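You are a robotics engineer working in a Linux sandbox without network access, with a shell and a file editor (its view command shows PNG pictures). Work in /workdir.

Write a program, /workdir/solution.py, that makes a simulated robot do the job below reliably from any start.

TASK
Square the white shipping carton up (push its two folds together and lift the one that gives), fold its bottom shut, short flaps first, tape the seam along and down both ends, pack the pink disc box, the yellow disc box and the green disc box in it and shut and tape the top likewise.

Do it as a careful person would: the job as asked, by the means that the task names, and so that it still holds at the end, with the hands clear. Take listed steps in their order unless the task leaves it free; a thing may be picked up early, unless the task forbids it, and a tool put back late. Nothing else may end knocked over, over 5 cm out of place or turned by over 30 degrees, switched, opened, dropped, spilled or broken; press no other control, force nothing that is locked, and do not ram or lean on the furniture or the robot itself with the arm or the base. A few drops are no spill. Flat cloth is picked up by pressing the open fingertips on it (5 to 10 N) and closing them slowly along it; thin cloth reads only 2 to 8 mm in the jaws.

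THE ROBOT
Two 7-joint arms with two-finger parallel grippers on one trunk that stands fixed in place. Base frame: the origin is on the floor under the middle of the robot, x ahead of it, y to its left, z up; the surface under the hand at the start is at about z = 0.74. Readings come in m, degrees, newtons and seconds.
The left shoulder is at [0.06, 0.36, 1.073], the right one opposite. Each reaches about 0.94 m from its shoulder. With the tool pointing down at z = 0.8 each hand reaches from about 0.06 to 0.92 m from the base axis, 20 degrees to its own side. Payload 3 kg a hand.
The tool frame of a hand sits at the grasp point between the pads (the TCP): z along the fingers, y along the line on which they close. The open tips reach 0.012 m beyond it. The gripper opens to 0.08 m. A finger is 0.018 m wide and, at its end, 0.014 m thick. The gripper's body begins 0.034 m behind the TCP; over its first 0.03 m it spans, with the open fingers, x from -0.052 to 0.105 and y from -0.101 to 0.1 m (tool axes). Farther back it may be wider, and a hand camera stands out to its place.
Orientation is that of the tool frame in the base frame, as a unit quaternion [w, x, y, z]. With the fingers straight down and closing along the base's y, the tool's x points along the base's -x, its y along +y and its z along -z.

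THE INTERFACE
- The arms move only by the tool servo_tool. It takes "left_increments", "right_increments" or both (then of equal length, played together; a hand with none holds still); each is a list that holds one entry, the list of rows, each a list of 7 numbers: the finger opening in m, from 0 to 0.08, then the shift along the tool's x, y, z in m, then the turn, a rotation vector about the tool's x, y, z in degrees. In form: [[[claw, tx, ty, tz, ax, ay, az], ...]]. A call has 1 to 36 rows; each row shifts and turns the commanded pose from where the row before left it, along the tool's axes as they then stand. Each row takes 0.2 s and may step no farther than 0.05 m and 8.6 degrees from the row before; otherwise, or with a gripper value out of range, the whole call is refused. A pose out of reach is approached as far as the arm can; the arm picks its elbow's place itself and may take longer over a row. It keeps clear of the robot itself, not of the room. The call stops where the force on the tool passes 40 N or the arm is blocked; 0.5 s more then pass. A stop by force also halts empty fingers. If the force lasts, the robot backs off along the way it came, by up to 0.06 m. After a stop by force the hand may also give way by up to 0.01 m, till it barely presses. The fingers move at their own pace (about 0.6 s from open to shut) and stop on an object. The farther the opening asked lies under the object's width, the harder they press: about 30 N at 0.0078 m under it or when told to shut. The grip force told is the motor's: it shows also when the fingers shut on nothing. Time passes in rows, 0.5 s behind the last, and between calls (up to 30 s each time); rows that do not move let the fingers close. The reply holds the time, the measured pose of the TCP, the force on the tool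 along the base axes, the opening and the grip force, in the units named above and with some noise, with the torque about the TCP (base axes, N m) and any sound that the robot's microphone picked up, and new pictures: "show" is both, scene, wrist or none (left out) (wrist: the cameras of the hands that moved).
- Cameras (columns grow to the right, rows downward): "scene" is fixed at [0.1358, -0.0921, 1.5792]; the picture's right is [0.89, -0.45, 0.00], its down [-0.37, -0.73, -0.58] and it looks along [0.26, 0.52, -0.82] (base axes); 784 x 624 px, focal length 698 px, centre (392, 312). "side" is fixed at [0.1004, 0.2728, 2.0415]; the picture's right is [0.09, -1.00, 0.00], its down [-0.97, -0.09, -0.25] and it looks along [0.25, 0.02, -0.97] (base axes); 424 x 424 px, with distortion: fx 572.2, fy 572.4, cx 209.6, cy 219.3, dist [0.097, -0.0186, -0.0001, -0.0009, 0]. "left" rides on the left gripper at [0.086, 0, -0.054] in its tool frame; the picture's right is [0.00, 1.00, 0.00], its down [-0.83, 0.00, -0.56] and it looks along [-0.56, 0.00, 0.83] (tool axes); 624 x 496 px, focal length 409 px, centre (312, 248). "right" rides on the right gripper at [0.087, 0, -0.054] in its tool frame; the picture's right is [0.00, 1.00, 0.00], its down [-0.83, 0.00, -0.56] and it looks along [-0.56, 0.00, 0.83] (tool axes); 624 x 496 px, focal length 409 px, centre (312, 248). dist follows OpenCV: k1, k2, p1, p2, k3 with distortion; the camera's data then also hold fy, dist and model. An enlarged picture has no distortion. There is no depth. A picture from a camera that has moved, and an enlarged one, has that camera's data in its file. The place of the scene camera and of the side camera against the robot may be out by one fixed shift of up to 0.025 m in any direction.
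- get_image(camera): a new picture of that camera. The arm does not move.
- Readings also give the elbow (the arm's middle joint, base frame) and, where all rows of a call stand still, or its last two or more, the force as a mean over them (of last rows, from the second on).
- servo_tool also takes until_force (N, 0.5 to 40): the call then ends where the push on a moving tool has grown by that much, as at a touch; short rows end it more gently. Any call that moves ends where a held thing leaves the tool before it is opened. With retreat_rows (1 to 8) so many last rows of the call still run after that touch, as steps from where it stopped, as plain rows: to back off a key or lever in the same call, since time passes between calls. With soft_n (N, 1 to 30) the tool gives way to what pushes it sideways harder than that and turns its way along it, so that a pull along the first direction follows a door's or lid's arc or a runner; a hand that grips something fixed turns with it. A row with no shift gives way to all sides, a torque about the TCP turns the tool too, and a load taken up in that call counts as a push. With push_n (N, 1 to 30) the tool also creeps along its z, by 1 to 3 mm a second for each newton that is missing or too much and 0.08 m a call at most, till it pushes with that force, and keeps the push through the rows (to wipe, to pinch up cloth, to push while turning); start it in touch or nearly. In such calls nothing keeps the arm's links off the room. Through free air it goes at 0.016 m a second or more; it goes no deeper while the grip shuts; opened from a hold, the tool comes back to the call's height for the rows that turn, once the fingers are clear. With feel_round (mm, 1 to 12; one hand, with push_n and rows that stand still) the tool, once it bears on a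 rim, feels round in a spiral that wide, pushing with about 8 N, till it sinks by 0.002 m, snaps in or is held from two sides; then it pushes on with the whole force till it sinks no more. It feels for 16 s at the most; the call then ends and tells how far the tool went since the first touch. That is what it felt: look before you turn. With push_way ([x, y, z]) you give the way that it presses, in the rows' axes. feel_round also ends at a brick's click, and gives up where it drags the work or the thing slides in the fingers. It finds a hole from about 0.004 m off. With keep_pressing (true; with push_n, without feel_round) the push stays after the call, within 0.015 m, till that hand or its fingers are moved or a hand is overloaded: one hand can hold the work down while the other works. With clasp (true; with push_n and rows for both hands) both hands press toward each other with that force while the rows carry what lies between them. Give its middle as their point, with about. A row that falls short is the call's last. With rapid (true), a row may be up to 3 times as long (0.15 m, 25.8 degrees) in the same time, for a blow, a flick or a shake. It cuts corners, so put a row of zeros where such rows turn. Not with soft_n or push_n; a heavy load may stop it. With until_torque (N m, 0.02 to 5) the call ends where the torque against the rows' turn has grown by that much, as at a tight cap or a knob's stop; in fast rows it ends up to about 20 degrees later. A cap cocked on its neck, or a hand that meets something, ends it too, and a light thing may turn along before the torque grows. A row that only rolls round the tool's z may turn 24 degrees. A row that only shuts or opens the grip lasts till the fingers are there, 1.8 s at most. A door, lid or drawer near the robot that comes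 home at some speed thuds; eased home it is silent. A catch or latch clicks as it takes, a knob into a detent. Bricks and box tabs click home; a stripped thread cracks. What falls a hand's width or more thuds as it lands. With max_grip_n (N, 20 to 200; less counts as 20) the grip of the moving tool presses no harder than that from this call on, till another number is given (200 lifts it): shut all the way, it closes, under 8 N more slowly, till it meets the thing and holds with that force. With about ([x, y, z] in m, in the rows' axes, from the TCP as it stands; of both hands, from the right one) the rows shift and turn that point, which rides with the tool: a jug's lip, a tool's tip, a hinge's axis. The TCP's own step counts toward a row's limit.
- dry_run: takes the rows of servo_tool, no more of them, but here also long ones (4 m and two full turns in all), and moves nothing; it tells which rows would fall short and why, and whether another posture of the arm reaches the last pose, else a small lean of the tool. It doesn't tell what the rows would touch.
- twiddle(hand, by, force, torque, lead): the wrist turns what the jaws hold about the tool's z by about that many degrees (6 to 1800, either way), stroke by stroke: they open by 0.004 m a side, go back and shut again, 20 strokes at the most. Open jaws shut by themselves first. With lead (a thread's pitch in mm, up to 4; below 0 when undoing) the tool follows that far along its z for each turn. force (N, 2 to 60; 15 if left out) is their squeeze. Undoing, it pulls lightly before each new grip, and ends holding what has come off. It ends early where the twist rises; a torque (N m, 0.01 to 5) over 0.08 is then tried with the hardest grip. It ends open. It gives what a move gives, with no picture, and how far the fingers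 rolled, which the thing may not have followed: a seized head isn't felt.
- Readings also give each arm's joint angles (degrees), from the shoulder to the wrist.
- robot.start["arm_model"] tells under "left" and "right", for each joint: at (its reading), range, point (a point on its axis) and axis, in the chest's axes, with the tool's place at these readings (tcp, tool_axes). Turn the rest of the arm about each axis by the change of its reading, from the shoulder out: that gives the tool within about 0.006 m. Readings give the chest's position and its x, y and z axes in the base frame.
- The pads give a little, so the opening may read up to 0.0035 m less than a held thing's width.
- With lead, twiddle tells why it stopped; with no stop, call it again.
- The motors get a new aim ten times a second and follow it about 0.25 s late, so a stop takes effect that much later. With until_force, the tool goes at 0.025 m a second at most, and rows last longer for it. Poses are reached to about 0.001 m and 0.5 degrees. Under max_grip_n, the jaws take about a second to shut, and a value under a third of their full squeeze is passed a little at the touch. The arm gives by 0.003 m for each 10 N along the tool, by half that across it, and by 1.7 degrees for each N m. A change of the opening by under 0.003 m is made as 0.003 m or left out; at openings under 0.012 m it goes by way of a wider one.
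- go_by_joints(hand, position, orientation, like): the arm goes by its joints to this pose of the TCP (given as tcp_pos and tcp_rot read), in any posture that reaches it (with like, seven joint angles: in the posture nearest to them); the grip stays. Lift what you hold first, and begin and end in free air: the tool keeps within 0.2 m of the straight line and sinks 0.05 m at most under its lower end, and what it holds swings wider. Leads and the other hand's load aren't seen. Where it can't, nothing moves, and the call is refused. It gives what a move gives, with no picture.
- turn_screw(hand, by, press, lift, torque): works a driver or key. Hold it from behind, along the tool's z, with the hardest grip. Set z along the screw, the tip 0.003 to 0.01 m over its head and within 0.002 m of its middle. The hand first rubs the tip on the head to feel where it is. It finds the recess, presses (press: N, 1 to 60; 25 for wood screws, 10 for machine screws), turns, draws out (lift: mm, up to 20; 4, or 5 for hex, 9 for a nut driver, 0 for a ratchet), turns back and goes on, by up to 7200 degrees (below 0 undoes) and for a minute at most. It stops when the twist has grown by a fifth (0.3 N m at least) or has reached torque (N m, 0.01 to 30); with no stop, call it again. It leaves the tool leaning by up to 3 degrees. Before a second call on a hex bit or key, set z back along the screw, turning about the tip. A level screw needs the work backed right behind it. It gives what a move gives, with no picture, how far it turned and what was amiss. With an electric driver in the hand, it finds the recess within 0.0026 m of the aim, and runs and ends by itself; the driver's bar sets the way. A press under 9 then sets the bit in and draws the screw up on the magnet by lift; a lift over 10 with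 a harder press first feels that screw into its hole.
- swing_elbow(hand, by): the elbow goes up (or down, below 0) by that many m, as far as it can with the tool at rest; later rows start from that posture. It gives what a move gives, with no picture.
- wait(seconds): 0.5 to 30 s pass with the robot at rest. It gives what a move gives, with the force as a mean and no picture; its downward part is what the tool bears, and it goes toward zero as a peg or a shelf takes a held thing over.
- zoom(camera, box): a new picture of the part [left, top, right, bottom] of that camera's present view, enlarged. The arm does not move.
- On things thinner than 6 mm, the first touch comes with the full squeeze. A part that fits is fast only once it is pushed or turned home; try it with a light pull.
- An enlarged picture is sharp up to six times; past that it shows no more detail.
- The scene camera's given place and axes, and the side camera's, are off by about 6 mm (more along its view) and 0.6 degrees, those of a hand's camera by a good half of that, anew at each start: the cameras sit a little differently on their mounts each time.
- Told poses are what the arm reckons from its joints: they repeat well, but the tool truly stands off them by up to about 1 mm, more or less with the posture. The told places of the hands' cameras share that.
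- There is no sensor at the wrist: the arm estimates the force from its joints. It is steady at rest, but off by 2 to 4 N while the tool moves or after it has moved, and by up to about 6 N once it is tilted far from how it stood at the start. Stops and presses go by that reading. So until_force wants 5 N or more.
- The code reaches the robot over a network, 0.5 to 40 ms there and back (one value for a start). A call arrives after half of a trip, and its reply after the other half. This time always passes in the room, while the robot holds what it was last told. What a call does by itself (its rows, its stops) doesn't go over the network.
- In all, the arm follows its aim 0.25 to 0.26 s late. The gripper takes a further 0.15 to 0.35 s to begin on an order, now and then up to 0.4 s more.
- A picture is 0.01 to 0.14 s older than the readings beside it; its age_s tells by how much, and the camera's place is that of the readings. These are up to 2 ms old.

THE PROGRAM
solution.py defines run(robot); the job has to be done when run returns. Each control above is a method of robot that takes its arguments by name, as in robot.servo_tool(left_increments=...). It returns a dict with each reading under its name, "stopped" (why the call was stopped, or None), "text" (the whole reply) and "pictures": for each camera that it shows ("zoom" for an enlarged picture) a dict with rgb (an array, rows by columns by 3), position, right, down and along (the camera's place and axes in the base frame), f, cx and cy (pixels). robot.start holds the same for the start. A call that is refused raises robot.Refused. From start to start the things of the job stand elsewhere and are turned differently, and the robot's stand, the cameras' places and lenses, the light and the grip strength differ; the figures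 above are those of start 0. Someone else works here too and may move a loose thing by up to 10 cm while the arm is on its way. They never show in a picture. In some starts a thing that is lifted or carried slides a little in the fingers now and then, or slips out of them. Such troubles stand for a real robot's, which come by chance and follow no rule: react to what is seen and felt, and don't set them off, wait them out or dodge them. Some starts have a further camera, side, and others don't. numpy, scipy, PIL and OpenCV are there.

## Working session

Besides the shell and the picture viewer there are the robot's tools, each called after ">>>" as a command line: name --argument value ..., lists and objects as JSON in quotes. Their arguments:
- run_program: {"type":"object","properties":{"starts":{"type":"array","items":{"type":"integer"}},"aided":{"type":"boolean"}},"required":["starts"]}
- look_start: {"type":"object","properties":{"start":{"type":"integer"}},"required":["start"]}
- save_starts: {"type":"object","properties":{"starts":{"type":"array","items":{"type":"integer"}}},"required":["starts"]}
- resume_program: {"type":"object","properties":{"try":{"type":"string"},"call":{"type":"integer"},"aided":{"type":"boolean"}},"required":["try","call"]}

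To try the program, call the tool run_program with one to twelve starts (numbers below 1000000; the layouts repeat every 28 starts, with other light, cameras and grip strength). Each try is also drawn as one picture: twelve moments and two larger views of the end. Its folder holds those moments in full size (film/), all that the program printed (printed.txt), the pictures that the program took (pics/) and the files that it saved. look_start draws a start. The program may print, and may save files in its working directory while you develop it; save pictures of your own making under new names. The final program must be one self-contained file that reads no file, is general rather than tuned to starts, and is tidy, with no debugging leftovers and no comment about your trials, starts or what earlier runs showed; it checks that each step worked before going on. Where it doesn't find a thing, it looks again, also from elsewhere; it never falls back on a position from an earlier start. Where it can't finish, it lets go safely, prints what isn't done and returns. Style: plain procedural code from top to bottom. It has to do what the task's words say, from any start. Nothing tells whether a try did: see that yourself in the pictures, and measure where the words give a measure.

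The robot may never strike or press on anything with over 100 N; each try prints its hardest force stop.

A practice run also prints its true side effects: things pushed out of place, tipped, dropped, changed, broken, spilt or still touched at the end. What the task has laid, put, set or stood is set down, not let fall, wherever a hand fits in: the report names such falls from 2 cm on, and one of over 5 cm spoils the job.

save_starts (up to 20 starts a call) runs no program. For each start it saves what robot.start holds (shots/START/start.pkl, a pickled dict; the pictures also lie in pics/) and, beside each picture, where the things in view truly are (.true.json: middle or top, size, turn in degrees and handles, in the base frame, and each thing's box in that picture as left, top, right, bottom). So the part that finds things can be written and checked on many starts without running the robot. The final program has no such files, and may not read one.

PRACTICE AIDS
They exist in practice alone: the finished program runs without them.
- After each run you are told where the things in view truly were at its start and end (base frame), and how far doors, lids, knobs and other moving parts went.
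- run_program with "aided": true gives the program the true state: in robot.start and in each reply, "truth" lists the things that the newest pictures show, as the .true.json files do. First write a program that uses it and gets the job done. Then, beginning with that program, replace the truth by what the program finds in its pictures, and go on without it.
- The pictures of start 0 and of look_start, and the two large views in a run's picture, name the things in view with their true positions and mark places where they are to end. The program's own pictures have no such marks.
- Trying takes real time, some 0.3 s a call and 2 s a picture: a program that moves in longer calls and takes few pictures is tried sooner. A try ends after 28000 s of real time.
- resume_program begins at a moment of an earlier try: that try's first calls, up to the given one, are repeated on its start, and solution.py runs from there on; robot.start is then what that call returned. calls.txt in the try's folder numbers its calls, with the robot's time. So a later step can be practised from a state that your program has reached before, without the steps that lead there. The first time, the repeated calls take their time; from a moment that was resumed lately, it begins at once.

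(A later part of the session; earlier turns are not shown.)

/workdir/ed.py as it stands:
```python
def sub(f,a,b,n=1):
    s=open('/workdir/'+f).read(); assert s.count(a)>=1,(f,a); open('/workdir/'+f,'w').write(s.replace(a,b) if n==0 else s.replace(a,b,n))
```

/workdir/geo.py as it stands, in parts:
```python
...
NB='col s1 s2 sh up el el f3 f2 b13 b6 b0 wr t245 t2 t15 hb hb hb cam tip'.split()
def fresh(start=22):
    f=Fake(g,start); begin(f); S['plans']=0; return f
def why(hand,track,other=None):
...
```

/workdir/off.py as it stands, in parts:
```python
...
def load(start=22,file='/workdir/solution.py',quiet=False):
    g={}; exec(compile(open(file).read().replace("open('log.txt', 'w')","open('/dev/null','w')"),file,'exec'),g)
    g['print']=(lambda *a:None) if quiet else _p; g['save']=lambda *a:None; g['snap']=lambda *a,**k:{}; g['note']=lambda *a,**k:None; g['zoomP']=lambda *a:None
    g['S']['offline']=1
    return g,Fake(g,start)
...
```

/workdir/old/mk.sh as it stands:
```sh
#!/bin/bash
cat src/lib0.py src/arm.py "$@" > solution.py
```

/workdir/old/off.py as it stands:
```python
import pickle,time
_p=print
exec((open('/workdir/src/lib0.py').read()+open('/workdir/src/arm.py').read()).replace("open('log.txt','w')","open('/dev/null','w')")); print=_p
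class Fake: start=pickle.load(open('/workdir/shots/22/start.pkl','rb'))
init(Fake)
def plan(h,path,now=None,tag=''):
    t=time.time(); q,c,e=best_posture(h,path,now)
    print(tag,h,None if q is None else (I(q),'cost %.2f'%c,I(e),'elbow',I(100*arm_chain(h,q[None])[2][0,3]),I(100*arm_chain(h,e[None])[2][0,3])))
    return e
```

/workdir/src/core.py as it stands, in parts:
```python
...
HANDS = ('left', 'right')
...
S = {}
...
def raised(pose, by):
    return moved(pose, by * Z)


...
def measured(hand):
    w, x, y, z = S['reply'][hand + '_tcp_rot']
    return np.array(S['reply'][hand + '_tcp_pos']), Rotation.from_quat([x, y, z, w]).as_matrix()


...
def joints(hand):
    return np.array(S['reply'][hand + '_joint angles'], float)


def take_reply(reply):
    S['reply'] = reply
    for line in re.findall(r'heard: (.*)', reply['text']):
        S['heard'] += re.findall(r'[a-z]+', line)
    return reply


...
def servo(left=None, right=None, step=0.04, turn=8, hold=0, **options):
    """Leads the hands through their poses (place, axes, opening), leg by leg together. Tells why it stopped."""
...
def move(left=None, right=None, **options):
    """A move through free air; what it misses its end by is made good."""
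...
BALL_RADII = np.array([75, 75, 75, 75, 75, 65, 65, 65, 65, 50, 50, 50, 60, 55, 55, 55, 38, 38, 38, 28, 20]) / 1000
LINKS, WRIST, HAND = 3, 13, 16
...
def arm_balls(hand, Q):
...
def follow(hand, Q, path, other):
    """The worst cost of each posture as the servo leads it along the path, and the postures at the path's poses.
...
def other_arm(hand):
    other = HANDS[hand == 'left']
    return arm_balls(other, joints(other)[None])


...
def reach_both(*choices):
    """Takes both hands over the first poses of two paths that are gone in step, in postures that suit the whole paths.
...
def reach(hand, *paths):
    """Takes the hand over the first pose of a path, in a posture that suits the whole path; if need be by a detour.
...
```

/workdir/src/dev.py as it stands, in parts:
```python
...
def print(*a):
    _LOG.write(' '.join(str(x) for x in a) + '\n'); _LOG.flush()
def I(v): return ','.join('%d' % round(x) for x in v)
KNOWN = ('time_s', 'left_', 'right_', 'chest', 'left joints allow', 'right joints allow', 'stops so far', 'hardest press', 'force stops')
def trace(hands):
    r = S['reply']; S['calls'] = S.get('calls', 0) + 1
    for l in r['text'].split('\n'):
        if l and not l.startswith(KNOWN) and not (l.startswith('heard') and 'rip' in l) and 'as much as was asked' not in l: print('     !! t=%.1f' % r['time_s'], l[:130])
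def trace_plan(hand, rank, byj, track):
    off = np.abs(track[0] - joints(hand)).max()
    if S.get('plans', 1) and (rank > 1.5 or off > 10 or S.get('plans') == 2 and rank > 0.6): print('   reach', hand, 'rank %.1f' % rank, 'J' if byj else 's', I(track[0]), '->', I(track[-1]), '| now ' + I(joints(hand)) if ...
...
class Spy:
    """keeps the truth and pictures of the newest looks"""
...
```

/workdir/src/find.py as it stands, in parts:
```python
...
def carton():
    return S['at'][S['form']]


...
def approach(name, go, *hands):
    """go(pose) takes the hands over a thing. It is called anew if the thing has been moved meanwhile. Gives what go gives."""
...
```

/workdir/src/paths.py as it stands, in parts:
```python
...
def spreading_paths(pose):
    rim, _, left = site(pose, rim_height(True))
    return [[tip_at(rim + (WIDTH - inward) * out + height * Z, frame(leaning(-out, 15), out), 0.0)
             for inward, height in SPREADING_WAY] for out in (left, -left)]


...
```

View /workdir/v/a.png

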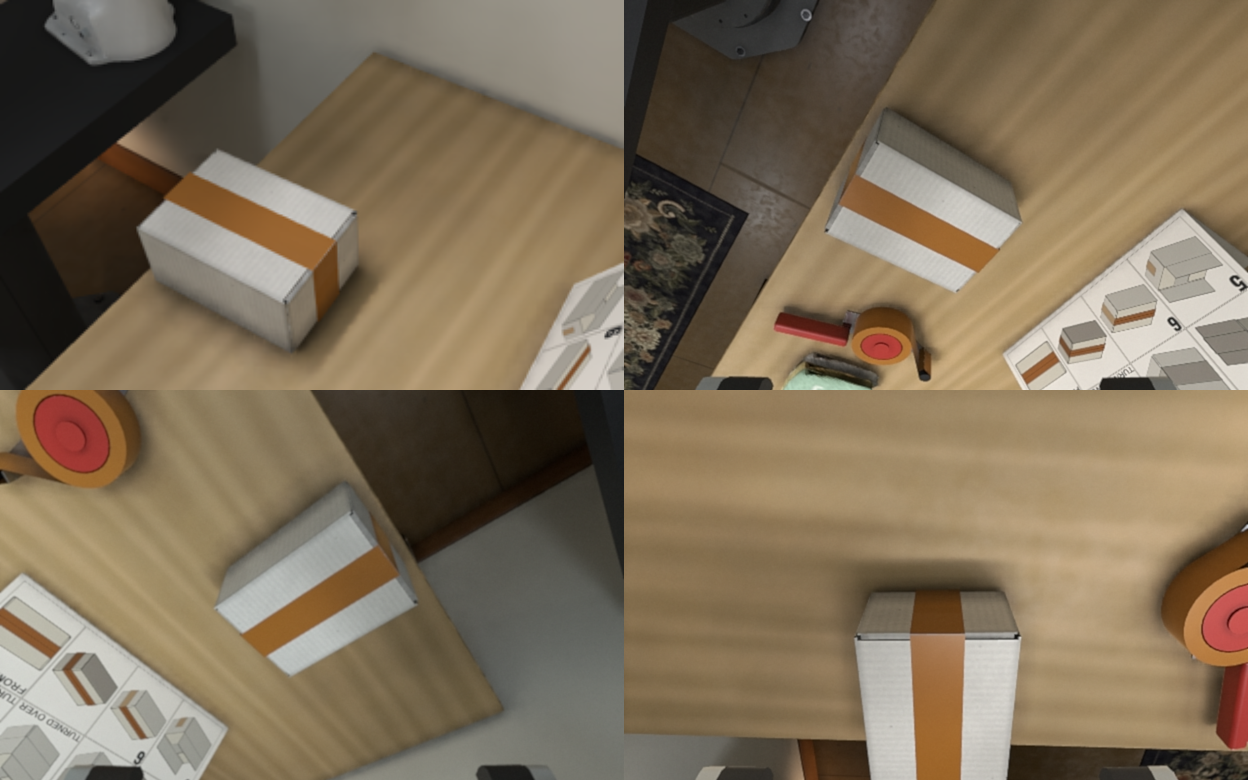

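```bash
cd /workdir && cat t17.py geo.py | head -80; head -12 runs/080_start31/log.txt; grep -n "reach" runs/080_start31/log.txt | cut -c1-160; cat ed.py mk.sh
```

```text
from geo import *
fresh(3); S['wall']=(Y,3.0)
for L,R in (((2,-67,-2,138,6,101,-40),(44,14,42,126,-75,84,-62)),((-16,-52,-2,132,9,97,-71),(60,36,17,62,-48,117,-56))):
    a,b=arm_balls('left',np.array([L],float))[0],arm_balls('right',np.array([R],float))[0]
    G=np.linalg.norm(a[:,None]-b[None],axis=2)-BALL_RADII[:,None]-BALL_RADII
    for k in np.argsort(G,axis=None)[:4]:
        i,j=np.unravel_index(k,G.shape); print(NB[i],NB[j],int(G[i,j]*1e3),I(a[i]*1e3),I(b[j]*1e3))
    print()
import numpy as np, itertools
from off import load
g,_=load(quiet=True); globals().update({k:v for k,v in g.items() if k not in ('print',)})
def box(x,y,z,R=np.eye(3),t=np.zeros(3),name=''):
    lo,hi=np.array([x,y,z]).T; return (t+R@((lo+hi)/2),R,(hi-lo)/2,name)
def hand(pose,fingers=True):
    p,R,o=pose
    b=[((-.021,.021),(-.102,.102),(-.064,-.034),'body'),((-.03,.03),(-.1,.1),(-.1,-.064),'body2'),((-.052,-.02),(-.022,.022),(-.08,-.045),'block'),
       ((.075,.111),(-.019,.019),(-.085,-.05),'cam'),((.03,.09),(-.008,.008),(-.115,-.075),'stalk'),((-.045,.045),(-.045,.045),(-.29,-.1),'link')]
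    if fingers: b+=[((-.009,.009),(o/2,o/2+.014),(-.034,.012),'f1'),((-.009,.009),(-o/2-.014,-o/2),(-.034,.012),'f2')]
    return [box(x,y,z,R,p,n) for x,y,z,n in b]
U=np.array([v for v in itertools.product(np.linspace(-1,1,11),repeat=3) if sum(abs(np.array(v))==1)>=2])
def pts(b): return b[0]+(U*b[2])@b[1].T
def sd(P,b):
    q=np.abs((P-b[0])@b[1])-b[2]; return np.linalg.norm(np.maximum(q,0),axis=1)+np.minimum(q.max(1),0)
def sat(a,b):
    ax=np.vstack([a[1].T,b[1].T,np.cross(a[1].T[:,None],b[1].T[None]).reshape(-1,3)]); n=np.linalg.norm(ax,axis=1); ax=ax[n>1e-6]/n[n>1e-6,None]
    return (np.abs(ax@(a[0]-b[0]))-np.abs(ax@a[1])@a[2]-np.abs(ax@b[1])@b[2]).max()
def gap(A,B): return min((round(sat(a,b)*1000,1),a[3],b[3]) for a in A for b in B)
def flap(rim,inward,half,width,angle,drop=0,name='flap'):
    d=sin(angle)*inward+cos(angle)*Z; side=np.cross(Z,inward); R=np.column_stack([d,side,np.cross(d,side)])
    return box((0,.07),(-width,width),(-.0015,.0015),R,rim-half*inward-drop*Z,name)
def walls(rim,ahead,h=0.1):
    R=np.column_stack([ahead,np.cross(Z,ahead),Z])
    return [box((-.103,.103),(s*.0715-.0015,s*.0715+.0015),(-h,0),R,rim,'long') for s in (1,-1)]+[box((s*.1015-.0015,s*.1015+.0015),(-.073,.073),(-h,-.0035),R,rim,'short') for s in (1,-1)]
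from off import Fake
NB='col s1 s2 sh up el el f3 f2 b13 b6 b0 wr t245 t2 t15 hb hb hb cam tip'.split()
def fresh(start=22):
    f=Fake(g,start); begin(f); S['plans']=0; return f
def why(hand,track,other=None):
    low,high=np.array(S['arms'][hand]['range']).T; low[3]=25
    for k,q in enumerate(track):
        a=arm_balls(hand,q[None])[0]; m=np.minimum(q-low,high-q); w=S['wall'][1]-a@S['wall'][0]-BALL_RADII
        s='  %s %-30s lim q%d %2d wall %s %d low %d'%(hand[0],I(q),m.argmin()+1,m.min(),NB[w.argmin()],w.min()*1000,((a[:,2]-BALL_RADII)[:13].min()-TABLE)*1000)
        if other is not None:
            b=other[min(k,len(other)-1)]; G=np.linalg.norm(a[:,None]-b[None],axis=2)-BALL_RADII[:,None]-BALL_RADII; G[13:,13:]=1
            i,j=np.unravel_index(G.argmin(),G.shape); s+=' gap %s-%s %d'%(NB[i],NB[j],G.min()*1000)
        print(s)
def best_pair(left,right,show=True):
    found=[]
    for way in plan('left',left,other_arm('left')+[0,-5,0])[:5]:
        found+=[(way[0]+s[0],way,s) for s in plan('right',right,arm_balls('left',way[1]))[:1]]
    if not found: return 99
    c,l,r=min(found,key=lambda e:e[0])
    if show: print('ranks %.1f %.1f'%(l[0],r[0])); why('left',l[1]); why('right',r[1],arm_balls('left',l[1]))
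    return c
== 0 look the table over t=0 call=0 g=0 cpu=0
   table 321,539,0
  see pink 404,461,151 q0.76 err 2,0,1
  see yell 525,417,21 q0.76 err 1,0,-1
  see gree 634,427,102 q0.72 err 1,-1,-1
  see tapegun 519,-197,362 q0.89 
  see leaf 706,218,-6 q0.91 
  see flatcart 501,119,322 q0.66 
== 1 bring the flat carton within reach t=6 call=6 g=1 cpu=12
   work 489,119,6 0.4+0.7 n=16 gaps 39,25,134,40,38 0.0,0.0,0.0,0.3,0.0,0.3,0.0,0.0
   flat 441,89,5 1.1+1.0 n=9 gaps 99,78,129,17,108 0.0,1.0,0.0
   route 501,119,322 446,104,344 446,104,365 441,89,365
9:== 1 bring the flat carton within reach t=6 call=6 g=1 cpu=12
44:   reach right rank 1.6 s 16,-12,1,126,3,77,14 -> 17,-9,1,132,3,69,14 
45:   reach left rank 2.0 s -25,-36,53,135,30,71,23 -> 6,1,11,145,73,36,-125 
def sub(f,a,b,n=1):
    s=open('/workdir/'+f).read(); assert s.count(a)>=1,(f,a); open('/workdir/'+f,'w').write(s.replace(a,b) if n==0 else s.replace(a,b,n))
#!/bin/bash
cat src/core.py src/dev.py "$@" > solution.py; python3 -m py_compile solution.py
```

View /workdir/runs/080_start31/film.png

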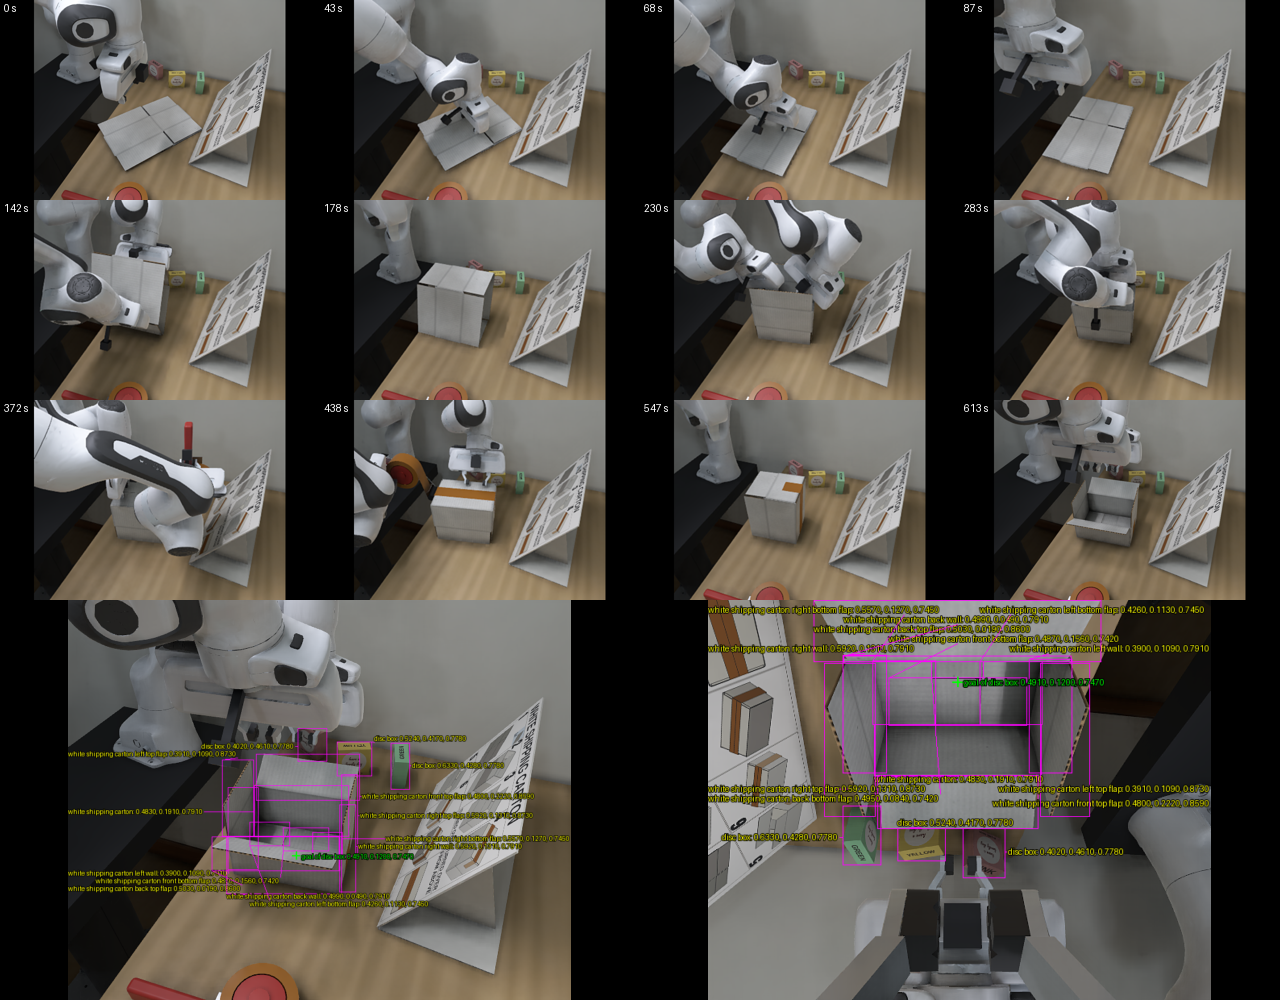

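```bash
cd /workdir && cat > t20.py <<'E'
from geo import *
import pickle
fresh(3); st=pickle.load(open('runs/080_start31/state09.pkl','rb')); S.update({k:st[k] for k in ('wall','corner','inward','arms','chest','lane')})
print(S['wall'])
q=np.array([[83,-16,-71,152,-3,29,-70.]]); why('left',q)
a=arm_balls('left',q)[0]
for n,b,r in zip(NB,a,BALL_RADII): print(n,I(b*1e3),int((S['wall'][1]-b@S['wall'][0]-r)*1e3))
print(S['arms']['left']['range'])
E
python3 t20.py; grep -n "" runs/080_start31/calls.txt | sed -n '220,236p' | cut -c1-220; cat off.py | head -80
```

```text
(array([0.00108054, 0.99999942, 0.        ]), np.float64(0.5511817757300392))
  l 83,-16,-71,152,-3,29,-70       lim q4 22 wall el 8 low 138
col 60,360,953 116
s1 120,367,1073 108
s2 0,353,1073 123
sh 55,403,1225 72
up 49,446,1377 29
el 141,477,1371 8
el 119,383,1397 102
f3 241,399,1360 87
f2 290,365,1280 120
b13 302,262,1243 238
b6 336,239,1186 261
b0 365,219,1138 281
wr 387,299,1118 191
t245 471,287,1163 208
t2 472,276,1119 220
t15 474,263,1070 232
hb 408,237,993 275
hb 475,244,993 269
hb 543,250,993 262
cam 467,333,968 189
tip 477,228,930 303
[[-164.0, 164.0], [-99.0, 99.0], [-164.0, 164.0], [6.0, 174.0], [-164.0, 164.0], [-33.0, 179.0], [-209.0, 119.0]]
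220:220 575.3 s servo_tool
221:221 576.8 s servo_tool
222:222 576.8 s get_image
223:223 576.8 s get_image
224:224 580.7 s servo_tool
225:225 582.3 s servo_tool
226:226 584.0 s servo_tool
227:227 584.0 s get_image
228:228 584.1 s get_image
229:229 586.5 s servo_tool
230:230 587.5 s servo_tool
231:231 597.0 s servo_tool
232:232 600.7 s servo_tool
233:233 600.7 s get_image
234:234 602.5 s servo_tool
235:235 603.5 s servo_tool
236:236 605.2 s servo_tool
"""Kinematic stand-in: python3 off.py [start] runs solution.py without physics."""
import pickle,time,sys,numpy as np
from scipy.spatial.transform import Rotation
_p=print
class Refused(Exception): pass
class Fake:
    Refused=Refused
    def __init__(s,g,start):
        s.g=g; s.start=pickle.load(open('/workdir/shots/%d/start.pkl'%start,'rb')); s.t=0; s.n=0; s.offline=True
        s.q={h:np.array(s.start[h+'_joint angles'],float) for h in g['HANDS']}; s.w={h:0.08 for h in s.q}; s.cmd={}; s.watch=None
    def pose(s,h):
        p,R=s.g['arm_chain'](h,s.q[h][None])[:2]; return p[0],Rotation.from_matrix(R[0]).as_matrix()
    def reply(s,text=''):
        s.n+=1; r=dict(stopped=None,text=text,time_s=s.t,pictures={})
        for h in s.q:
            p,R=s.pose(h); x,y,z,w=Rotation.from_matrix(R).as_quat()
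            r.update({h+'_tcp_pos':p.tolist(),h+'_tcp_rot':[w,x,y,z],h+'_ft_force':[0,0,0],h+'_torque':[0,0,0],h+'_gripper_width':s.w[h],h+'_joint angles':s.q[h].tolist(),h+'_finger_force':0})
        return r
    def servo_tool(s,left_increments=None,right_increments=None,**k):
        inc={h:v[0] for h,v in (('left',left_increments),('right',right_increments)) if v}
        for i in range(len(next(iter(inc.values())))):
            for h in inc:
                r=inc[h][i]; assert np.linalg.norm(r[1:4])<=0.05 and np.linalg.norm(r[4:])<=8.6 and 0<=r[0]<=0.08,r
                p,R=s.cmd.get(h) or s.g['S'].get('cmd0',{}).get(h) or (np.array(s.start[h+'_tcp_pos']),Rotation.from_quat(np.roll(s.start[h+'_tcp_rot'],-1)).as_matrix())
                p=p+R@r[1:4]; R=R@Rotation.from_rotvec(r[4:],degrees=True).as_matrix(); s.cmd[h]=(p,R); s.w[h]=r[0]
                s.q[h]=s.g['arm_solve'](h,s.q[h][None],p,R,4)[0][0]
            s.t+=0.2
            if s.watch: s.watch(s)
        s.t+=0.5
        return s.reply()
    def go_by_joints(s,hand,position,orientation,like):
        s.q[hand]=np.array(like); s.cmd[hand]=s.pose(hand); s.t+=4; return s.reply()
    def wait(s,seconds): s.t+=seconds; return s.reply()
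    def get_image(s,camera):
        r=s.reply(); r['pictures']={camera:s.start['pictures'][camera]}; return r
    def zoom(s,camera,box):
        r=s.reply(); r['pictures']={'zoom':s.start['pictures'][camera]}; return r
def load(start=22,file='/workdir/solution.py',quiet=False):
    g={}; exec(compile(open(file).read().replace("open('log.txt', 'w')","open('/dev/null','w')"),file,'exec'),g)
    g['print']=(lambda *a:None) if quiet else _p; g['save']=lambda *a:None; g['snap']=lambda *a,**k:{}; g['note']=lambda *a,**k:None; g['zoomP']=lambda *a:None
    g['S']['offline']=1
    return g,Fake(g,start)
if __name__=='__main__':
    g,f=load(int(sys.argv[1]) if len(sys.argv)>1 else 22); t=time.time(); g['run'](f); print('ok: %d calls, %.0f s, cpu %.1f'%(f.n,f.t,time.time()-t))
```

```bash
cd /workdir && python3 - <<'E'
from ed import sub
sub('src/dev.py',"""def trace(hands):
    r = S['reply']; S['calls'] = S.get('calls', 0) + 1
""","""def trace(hands):
    r = S['reply']; S['calls'] = S.get('calls', 0) + 1
    if 'wall' in S:
        gap = (S['wall'][1] - arm_balls('left', joints('left')[None])[0] @ S['wall'][0] - BALL_RADII)[LINKS:WRIST].min()
        if 'left' in hands and (gap < 0.025 or S.get('qlog')): print('     ?? t=%.1f wall gap %d q=%s p=%s' % (r['time_s'], gap * 1e3, I(joints('left')), I(measured('left')[0] * 1e3)))
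""")
E
cat > src/x2.py <<'E'
def run(robot):
    S.update(pickle.load(open('/workdir/runs/080_start31/state09.pkl', 'rb'))); S['robot'] = Spy(robot); take_reply(robot.start)
    S['qlog'] = 1; S['plans'] = 2
    print(I(joints('left')))
    old = globals()['trace_plan']
    def tp(hand, rank, byj, track):
        print('plan', hand, round(rank, 2), byj, [I(q) for q in track])
    globals()['trace_plan'] = tp
    def go(pose):
        paths = spreading_paths(pose)
        reach_both([path[::5] for path in paths])
        return paths
    paths = approach(S['form'], go, *HANDS)
    def mv(l, r, **k):
        q = joints('left')[None]; print('  predicted', I(follow('left', q, [S['left'], l], other_arm('left'))[1][0, -1])); servo(l, r, **k)
    mv(*(raised(path[0], 0.03) for path in paths), step=0.02)
    for k in range(6): mv(paths[0][k], paths[1][k], step=0.006)
    for k in (4, 3): mv(paths[0][k], paths[1][k], step=0.01)
E
grep "^== 9" runs/080_start31/log.txt; ./mk.sh src/see.py src/paths.py src/room.py src/find.py src/job.py src/x2.py
```

```text
== 9 spread the long top flaps t=577 call=223 g=21 cpu=69
```

>>> resume_program --try "080_start31" --call 223 --aided true

```text
start 31: the program ran to its end; ended at 598 s after 15 calls; force stops 0; side effects: order back top is still touched; order front top is still touched; picture: runs/081_start31/film.png
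truly, at the start (base frame, m): disc box middle [0.402, 0.461, 0.778], turned 150.0 degrees; white shipping carton inside top [0.508, 0.202, 0.813], turned -128.0 degrees; disc box middle [0.524, 0.417, 0.778], turned -158.0 degrees; disc box middle [0.633, 0.428, 0.778], turned 103.0 degrees; white shipping carton back top flap middle [0.526, 0.012, 0.75], turned to 0.0 degrees (shut 90.0, open 0.0); white shipping carton back wall middle [0.458, 0.064, 0.75], turned to 178.0 degrees (shut 90.0, open 0.0); white shipping carton right top flap middle [0.505, -0.01, 0.744], turned to -0.0 degrees (shut 90.0, open 0.0); white shipping carton right wall middle [0.439, 0.04, 0.744], turned to 2.0 degrees (shut 90.0, open 0.0); white shipping carton back bottom flap middle [0.39, 0.116, 0.75], turned to 0.0 degrees (shut 90.0, open 0.0); white shipping carton right bottom flap middle [0.374, 0.09, 0.744], turned to -0.0 degrees (shut 90.0, open 0.0); white shipping carton front top flap middle [0.611, 0.123, 0.741], turned to 0.0 degrees (shut 90.0, open 0.0); white shipping carton left top flap middle [0.627, 0.149, 0.747], turned to 0.0 degrees (shut 90.0, open 0.0); white shipping carton left wall middle [0.561, 0.199, 0.747], turned to 2.0 degrees (shut 90.0, open 0.0); red tape gun middle [0.52, -0.198, 0.769], turned 3.0 degrees; white shipping carton front bottom flap middle [0.475, 0.227, 0.741], turned to 0.0 degrees (shut 90.0, open 0.0); white shipping carton left bottom flap middle [0.496, 0.249, 0.747], turned to 0.0 degrees (shut 90.0, open 0.0)
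truly, at the end (base frame, m): white shipping carton middle [0.483, 0.192, 0.791], turned 6.0 degrees; disc box middle [0.402, 0.461, 0.778], turned 150.0 degrees; white shipping carton inside top [0.491, 0.121, 0.747], turned 6.0 degrees; disc box middle [0.524, 0.417, 0.778], turned -158.0 degrees; disc box middle [0.633, 0.428, 0.778], turned 103.0 degrees; white shipping carton front top flap middle [0.48, 0.222, 0.859], turned to -59.6 degrees (shut 90.0, open 0.0); white shipping carton back top flap middle [0.502, 0.019, 0.859], turned to -59.9 degrees (shut 90.0, open 0.0); white shipping carton back wall middle [0.499, 0.049, 0.791], turned to 90.2 degrees (shut 90.0, open 0.0); white shipping carton right top flap middle [0.591, 0.131, 0.873], turned to 1.1 degrees (shut 90.0, open 0.0); white shipping carton left top flap middle [0.391, 0.11, 0.873], turned to 1.3 degrees (shut 90.0, open 0.0); white shipping carton front bottom flap middle [0.487, 0.156, 0.742], turned to 90.2 degrees (shut 90.0, open 0.0); white shipping carton back bottom flap middle [0.495, 0.085, 0.741], turned to 90.0 degrees (shut 90.0, open 0.0); white shipping carton right wall middle [0.592, 0.131, 0.791], turned to 89.8 degrees (shut 90.0, open 0.0); white shipping carton left wall middle [0.39, 0.11, 0.791], turned to 89.8 degrees (shut 90.0, open 0.0); white shipping carton right bottom flap middle [0.556, 0.128, 0.745], turned to 89.8 degrees (shut 90.0, open 0.0); white shipping carton left bottom flap middle [0.425, 0.113, 0.745], turned to 89.8 degrees (shut 90.0, open 0.0)
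truly, parts that move: white shipping carton back top flap turns from 90 (shut) to 0 (open) degrees: 0 at the start, -107.3 to 2.3 on the way, -59.9 at the end; white shipping carton back wall turns from 90 (shut) to 0 (open) degrees: 178 at the start, 48.7 to 178 on the way, 90.2 at the end; white shipping carton right top flap turns from 90 (shut) to 0 (open) degrees: -0 at the start, -0 to 1.4 on the way, 1.1 at the end; white shipping carton right wall turns from 90 (shut) to 0 (open) degrees: 2 at the start, 2 to 131.3 on the way, 89.8 at the end; white shipping carton back bottom flap turns from 90 (shut) to 0 (open) degrees: 0 at the start, -1.6 to 90.3 on the way, 90 at the end; white shipping carton right bottom flap turns from 90 (shut) to 0 (open) degrees: -0 at the start, -0 to 106.7 on the way, 89.8 at the end; white shipping carton front top flap turns from 90 (shut) to 0 (open) degrees: 0 at the start, -111.3 to 2.8 on the way, -59.6 at the end; white shipping carton left top flap turns from 90 (shut) to 0 (open) degrees: 0 at the start, 0 to 1.4 on the way, 1.3 at the end
```

```bash
cd /workdir && cat runs/081_start31/log.txt | cut -c1-250
```

```text
-7,-50,14,140,14,86,-47
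plan right 0.01 False ['34,-10,-13,128,14,59,-81', '43,5,-2,111,15,56,-63', '43,20,0,121,23,32,-72', '37,24,2,126,30,24,-84']
     ?? t=580.3 wall gap 96 q=4,-19,14,137,21,58,-77 p=486,176,1094
plan left 0.02 False ['4,-19,14,137,22,58,-78', '4,-19,14,137,22,58,-78', '6,1,17,148,29,27,-87', '1,9,15,150,38,19,-104']
  again stancart 491,120,6,0,2,2,1,-1 q0.70 err 0,0,0
  predicted 6,-4,15,147,27,32,-85
     ?? t=585.4 wall gap 107 q=7,-3,15,147,27,32,-84 p=486,177,934
  predicted 7,1,15,148,29,27,-87
     ?? t=589.2 wall gap 41 q=114,-13,-95,149,1,24,-67 p=486,177,904
  predicted 107,-14,-91,150,1,24,-69
     ?? t=590.3 wall gap 33 q=107,-13,-91,150,0,24,-68 p=484,194,903
  predicted 104,-14,-91,151,-1,24,-71
     ?? t=591.6 wall gap 22 q=104,-14,-90,151,-1,23,-70 p=483,213,898
  predicted 108,-15,-97,152,-1,22,-73
     ?? t=592.9 wall gap 17 q=108,-15,-97,152,-2,21,-72 p=481,229,884
  predicted 117,-16,-108,153,-3,18,-73
     ?? t=594.2 wall gap 11 q=117,-17,-108,153,-5,18,-72 p=480,238,862
  predicted 128,-20,-120,152,-9,15,-70
     ?? t=595.6 wall gap 7 q=128,-20,-120,152,-10,14,-69 p=480,240,839
  predicted 116,-17,-108,153,-5,18,-72
     ?? t=596.7 wall gap 12 q=117,-16,-108,153,-4,18,-72 p=480,240,862
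  predicted 108,-15,-97,152,0,22,-73
     ?? t=597.8 wall gap 19 q=108,-14,-97,152,-2,21,-72 p=480,229,882
```

```bash
cd /workdir && cat > src/x2.py <<'E'
def run(robot):
    S.update(pickle.load(open('/workdir/runs/080_start31/state09.pkl', 'rb'))); S['robot'] = Spy(robot); take_reply(robot.start)
    S['qlog'] = 1
    paths = spreading_paths(carton())
    reach('left', paths[0][::5])
    move(left=raised(paths[0][0], 0.03), step=0.02)
    for k in range(1, 6):
        servo(left=raised(paths[0][0], 0.03 - 0.006 * k), step=0.006)
    for k in range(1, 6): servo(left=paths[0][k], step=0.006)
    for k in (4, 3, 2, 1, 0): servo(left=paths[0][k], step=0.006)
    move(left=raised(paths[0][0], 0.03), step=0.02)
    print('with right')
    reach('right', paths[1][::5])
    move(right=raised(paths[1][0], 0.03), step=0.02)
    for k in range(1, 6):
        servo(*(raised(p[0], 0.03 - 0.006 * k) for p in paths), step=0.006); print(I(joints('right')), S['reply']['time_s'])
    print(S['reply']['text'])
    for by in (0.01, 0.03):
        r = take_reply(robot.swing_elbow(hand='left', by=by)); print(r['text']); trace(['left'])
E
./mk.sh src/see.py src/paths.py src/room.py src/find.py src/job.py src/x2.py
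```

```text
(no output)
```

>>> resume_program --try "080_start31" --call 223

```text
start 31: the program ran to its end; ended at 608 s after 28 calls; force stops 0; side effects: none; picture: runs/082_start31/film.png
truly, at the start (base frame, m): disc box middle [0.402, 0.461, 0.778], turned 150.0 degrees; white shipping carton inside top [0.508, 0.202, 0.813], turned -128.0 degrees; disc box middle [0.524, 0.417, 0.778], turned -158.0 degrees; disc box middle [0.633, 0.428, 0.778], turned 103.0 degrees; white shipping carton back top flap middle [0.526, 0.012, 0.75], turned to 0.0 degrees (shut 90.0, open 0.0); white shipping carton back wall middle [0.458, 0.064, 0.75], turned to 178.0 degrees (shut 90.0, open 0.0); white shipping carton right top flap middle [0.505, -0.01, 0.744], turned to -0.0 degrees (shut 90.0, open 0.0); white shipping carton right wall middle [0.439, 0.04, 0.744], turned to 2.0 degrees (shut 90.0, open 0.0); white shipping carton back bottom flap middle [0.39, 0.116, 0.75], turned to 0.0 degrees (shut 90.0, open 0.0); white shipping carton right bottom flap middle [0.374, 0.09, 0.744], turned to -0.0 degrees (shut 90.0, open 0.0); white shipping carton front top flap middle [0.611, 0.123, 0.741], turned to 0.0 degrees (shut 90.0, open 0.0); white shipping carton left top flap middle [0.627, 0.149, 0.747], turned to 0.0 degrees (shut 90.0, open 0.0); white shipping carton left wall middle [0.561, 0.199, 0.747], turned to 2.0 degrees (shut 90.0, open 0.0); red tape gun middle [0.52, -0.198, 0.769], turned 3.0 degrees; white shipping carton front bottom flap middle [0.475, 0.227, 0.741], turned to 0.0 degrees (shut 90.0, open 0.0); white shipping carton left bottom flap middle [0.496, 0.249, 0.747], turned to 0.0 degrees (shut 90.0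, open 0.0)
truly, at the end (base frame, m): white shipping carton middle [0.478, 0.238, 0.791], turned 6.0 degrees; disc box middle [0.524, 0.417, 0.778], turned -158.0 degrees; disc box middle [0.633, 0.428, 0.778], turned 103.0 degrees; white shipping carton back top flap middle [0.494, 0.096, 0.877], turned to -0.1 degrees (shut 90.0, open 0.0); white shipping carton front top flap middle [0.478, 0.239, 0.877], turned to -0.5 degrees (shut 90.0, open 0.0); white shipping carton right top flap middle [0.588, 0.178, 0.874], turned to -1.1 degrees (shut 90.0, open 0.0); white shipping carton left top flap middle [0.384, 0.156, 0.874], turned to -1.0 degrees (shut 90.0, open 0.0); white shipping carton back wall middle [0.494, 0.096, 0.792], turned to 90.2 degrees (shut 90.0, open 0.0); white shipping carton right wall middle [0.587, 0.178, 0.792], turned to 89.8 degrees (shut 90.0, open 0.0); white shipping carton left wall middle [0.385, 0.156, 0.792], turned to 89.8 degrees (shut 90.0, open 0.0); white shipping carton back bottom flap middle [0.49, 0.131, 0.742], turned to 89.9 degrees (shut 90.0, open 0.0); white shipping carton right bottom flap middle [0.552, 0.174, 0.745], turned to 89.8 degrees (shut 90.0, open 0.0); white shipping carton left bottom flap middle [0.42, 0.16, 0.745], turned to 89.8 degrees (shut 90.0, open 0.0); red tape gun middle [0.523, -0.195, 0.769], turned 2.0 degrees; leaflet middle [0.798, 0.211, 0.873], turned -96.0 degrees
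truly, parts that move: white shipping carton back top flap turns from 90 (shut) to 0 (open) degrees: 0 at the start, -0.1 to 0 on the way, -0.1 at the end; white shipping carton back wall turns from 90 (shut) to 0 (open) degrees: 178 at the start, 90.2 to 178 on the way, 90.2 at the end; white shipping carton right top flap turns from 90 (shut) to 0 (open) degrees: -0 at the start, -1.1 to 1.1 on the way, -1.1 at the end; white shipping carton right wall turns from 90 (shut) to 0 (open) degrees: 2 at the start, 2 to 89.8 on the way, 89.8 at the end; white shipping carton back bottom flap turns from 90 (shut) to 0 (open) degrees: 0 at the start, 0 to 89.9 on the way, 89.9 at the end; white shipping carton right bottom flap turns from 90 (shut) to 0 (open) degrees: -0 at the start, -0 to 89.9 on the way, 89.8 at the end; white shipping carton front top flap turns from 90 (shut) to 0 (open) degrees: 0 at the start, -0.9 to 1.1 on the way, -0.5 at the end; white shipping carton left top flap turns from 90 (shut) to 0 (open) degrees: 0 at the start, -1 to 1.3 on the way, -1 at the end
```

```bash
cd /workdir && cat runs/082_start31/log.txt | cut -c1-250 | grep -v "^right_\|^chest\|torque\|gripper_w\|finger_f\|tcp_rot"
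```

```text
     ?? t=578.4 wall gap 95 q=4,-19,14,137,21,58,-77 p=486,176,1094
     ?? t=580.7 wall gap 107 q=7,-3,15,147,27,32,-85 p=486,177,934
     ?? t=581.4 wall gap 108 q=7,-3,15,147,28,31,-85 p=486,177,928
     ?? t=582.1 wall gap 109 q=7,-2,15,147,28,30,-86 p=486,177,922
     ?? t=582.8 wall gap 109 q=7,-1,15,148,28,29,-86 p=486,177,916
     ?? t=583.5 wall gap 110 q=7,0,15,148,29,28,-87 p=486,178,909
     ?? t=584.3 wall gap 111 q=7,1,15,148,29,27,-87 p=486,178,904
     ?? t=585.4 wall gap 107 q=6,0,14,149,30,28,-90 p=484,195,903
     ?? t=586.7 wall gap 103 q=5,0,13,150,31,27,-93 p=482,214,897
     ?? t=588.0 wall gap 102 q=4,2,12,151,33,25,-97 p=481,229,882
     ?? t=589.3 wall gap 102 q=4,5,12,151,36,22,-101 p=479,240,861
     ?? t=590.6 wall gap 103 q=4,9,13,150,38,19,-104 p=480,241,840
     ?? t=591.9 wall gap 101 q=4,5,12,151,35,22,-101 p=479,240,862
     ?? t=593.2 wall gap 102 q=4,2,12,151,32,25,-96 p=481,229,883
     ?? t=594.5 wall gap 103 q=5,0,13,150,31,27,-93 p=482,215,896
     ?? t=595.8 wall gap 107 q=6,0,14,149,30,27,-90 p=484,194,902
     ?? t=597.0 wall gap 111 q=7,1,15,148,29,27,-87 p=486,178,904
     ?? t=597.9 wall gap 107 q=7,-3,14,147,27,32,-85 p=486,177,933
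with right
     ?? t=603.6 wall gap 108 q=7,-2,14,147,28,31,-85 p=486,177,928
36,18,7,120,18,34,-69 603.6
     ?? t=604.4 wall gap 109 q=7,-2,15,147,28,30,-86 p=486,177,922
36,18,7,120,18,34,-69 604.4
     ?? t=605.1 wall gap 109 q=7,-1,15,148,28,29,-86 p=486,177,916
36,19,7,120,19,33,-69 605.1
     ?? t=605.8 wall gap 110 q=7,0,15,148,29,28,-87 p=486,177,910
35,20,7,121,19,32,-69 605.8
     ?? t=606.5 wall gap 111 q=7,1,15,148,29,27,-87 p=486,177,904
35,20,7,121,19,32,-70 606.5
time_s: 606.5
left_tcp_pos: [0.486, 0.1773, 0.9043]
left_ft_force: [0.1, -1.1, -0.3]
left_joint angles: [7.4, 1.0, 14.7, 147.6, 29.0, 27.1, -87.1]
left_elbow: [0.1421, 0.328, 1.3879]
left joints allow a turn about the tool's z of: [120.0, -200.0]
right joints allow a turn about the tool's z of: [10.0, -190.0]
time_s: 607.4
left_tcp_pos: [0.486, 0.1774, 0.9043]
left_ft_force: [0.2, -1.0, -0.5]
left_joint angles: [7.4, 1.0, 14.7, 147.6, 29.0, 27.1, -87.1]
left_elbow: [0.1421, 0.328, 1.3879]
     ?? t=607.4 wall gap 111 q=7,1,15,148,29,27,-87 p=486,177,904
time_s: 608.2
left_tcp_pos: [0.486, 0.1774, 0.9043]
left_ft_force: [0.2, -1.1, -0.4]
left_joint angles: [7.4, 1.0, 14.7, 147.6, 29.0, 27.1, -87.1]
left_elbow: [0.1421, 0.328, 1.3879]
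left hand out of reach, approached as far as the arm can: row 1
     ?? t=608.2 wall gap 111 q=7,1,15,148,29,27,-87 p=486,177,904
     !! t=608.2 left hand out of reach, approached as far as the arm can: row 1
```

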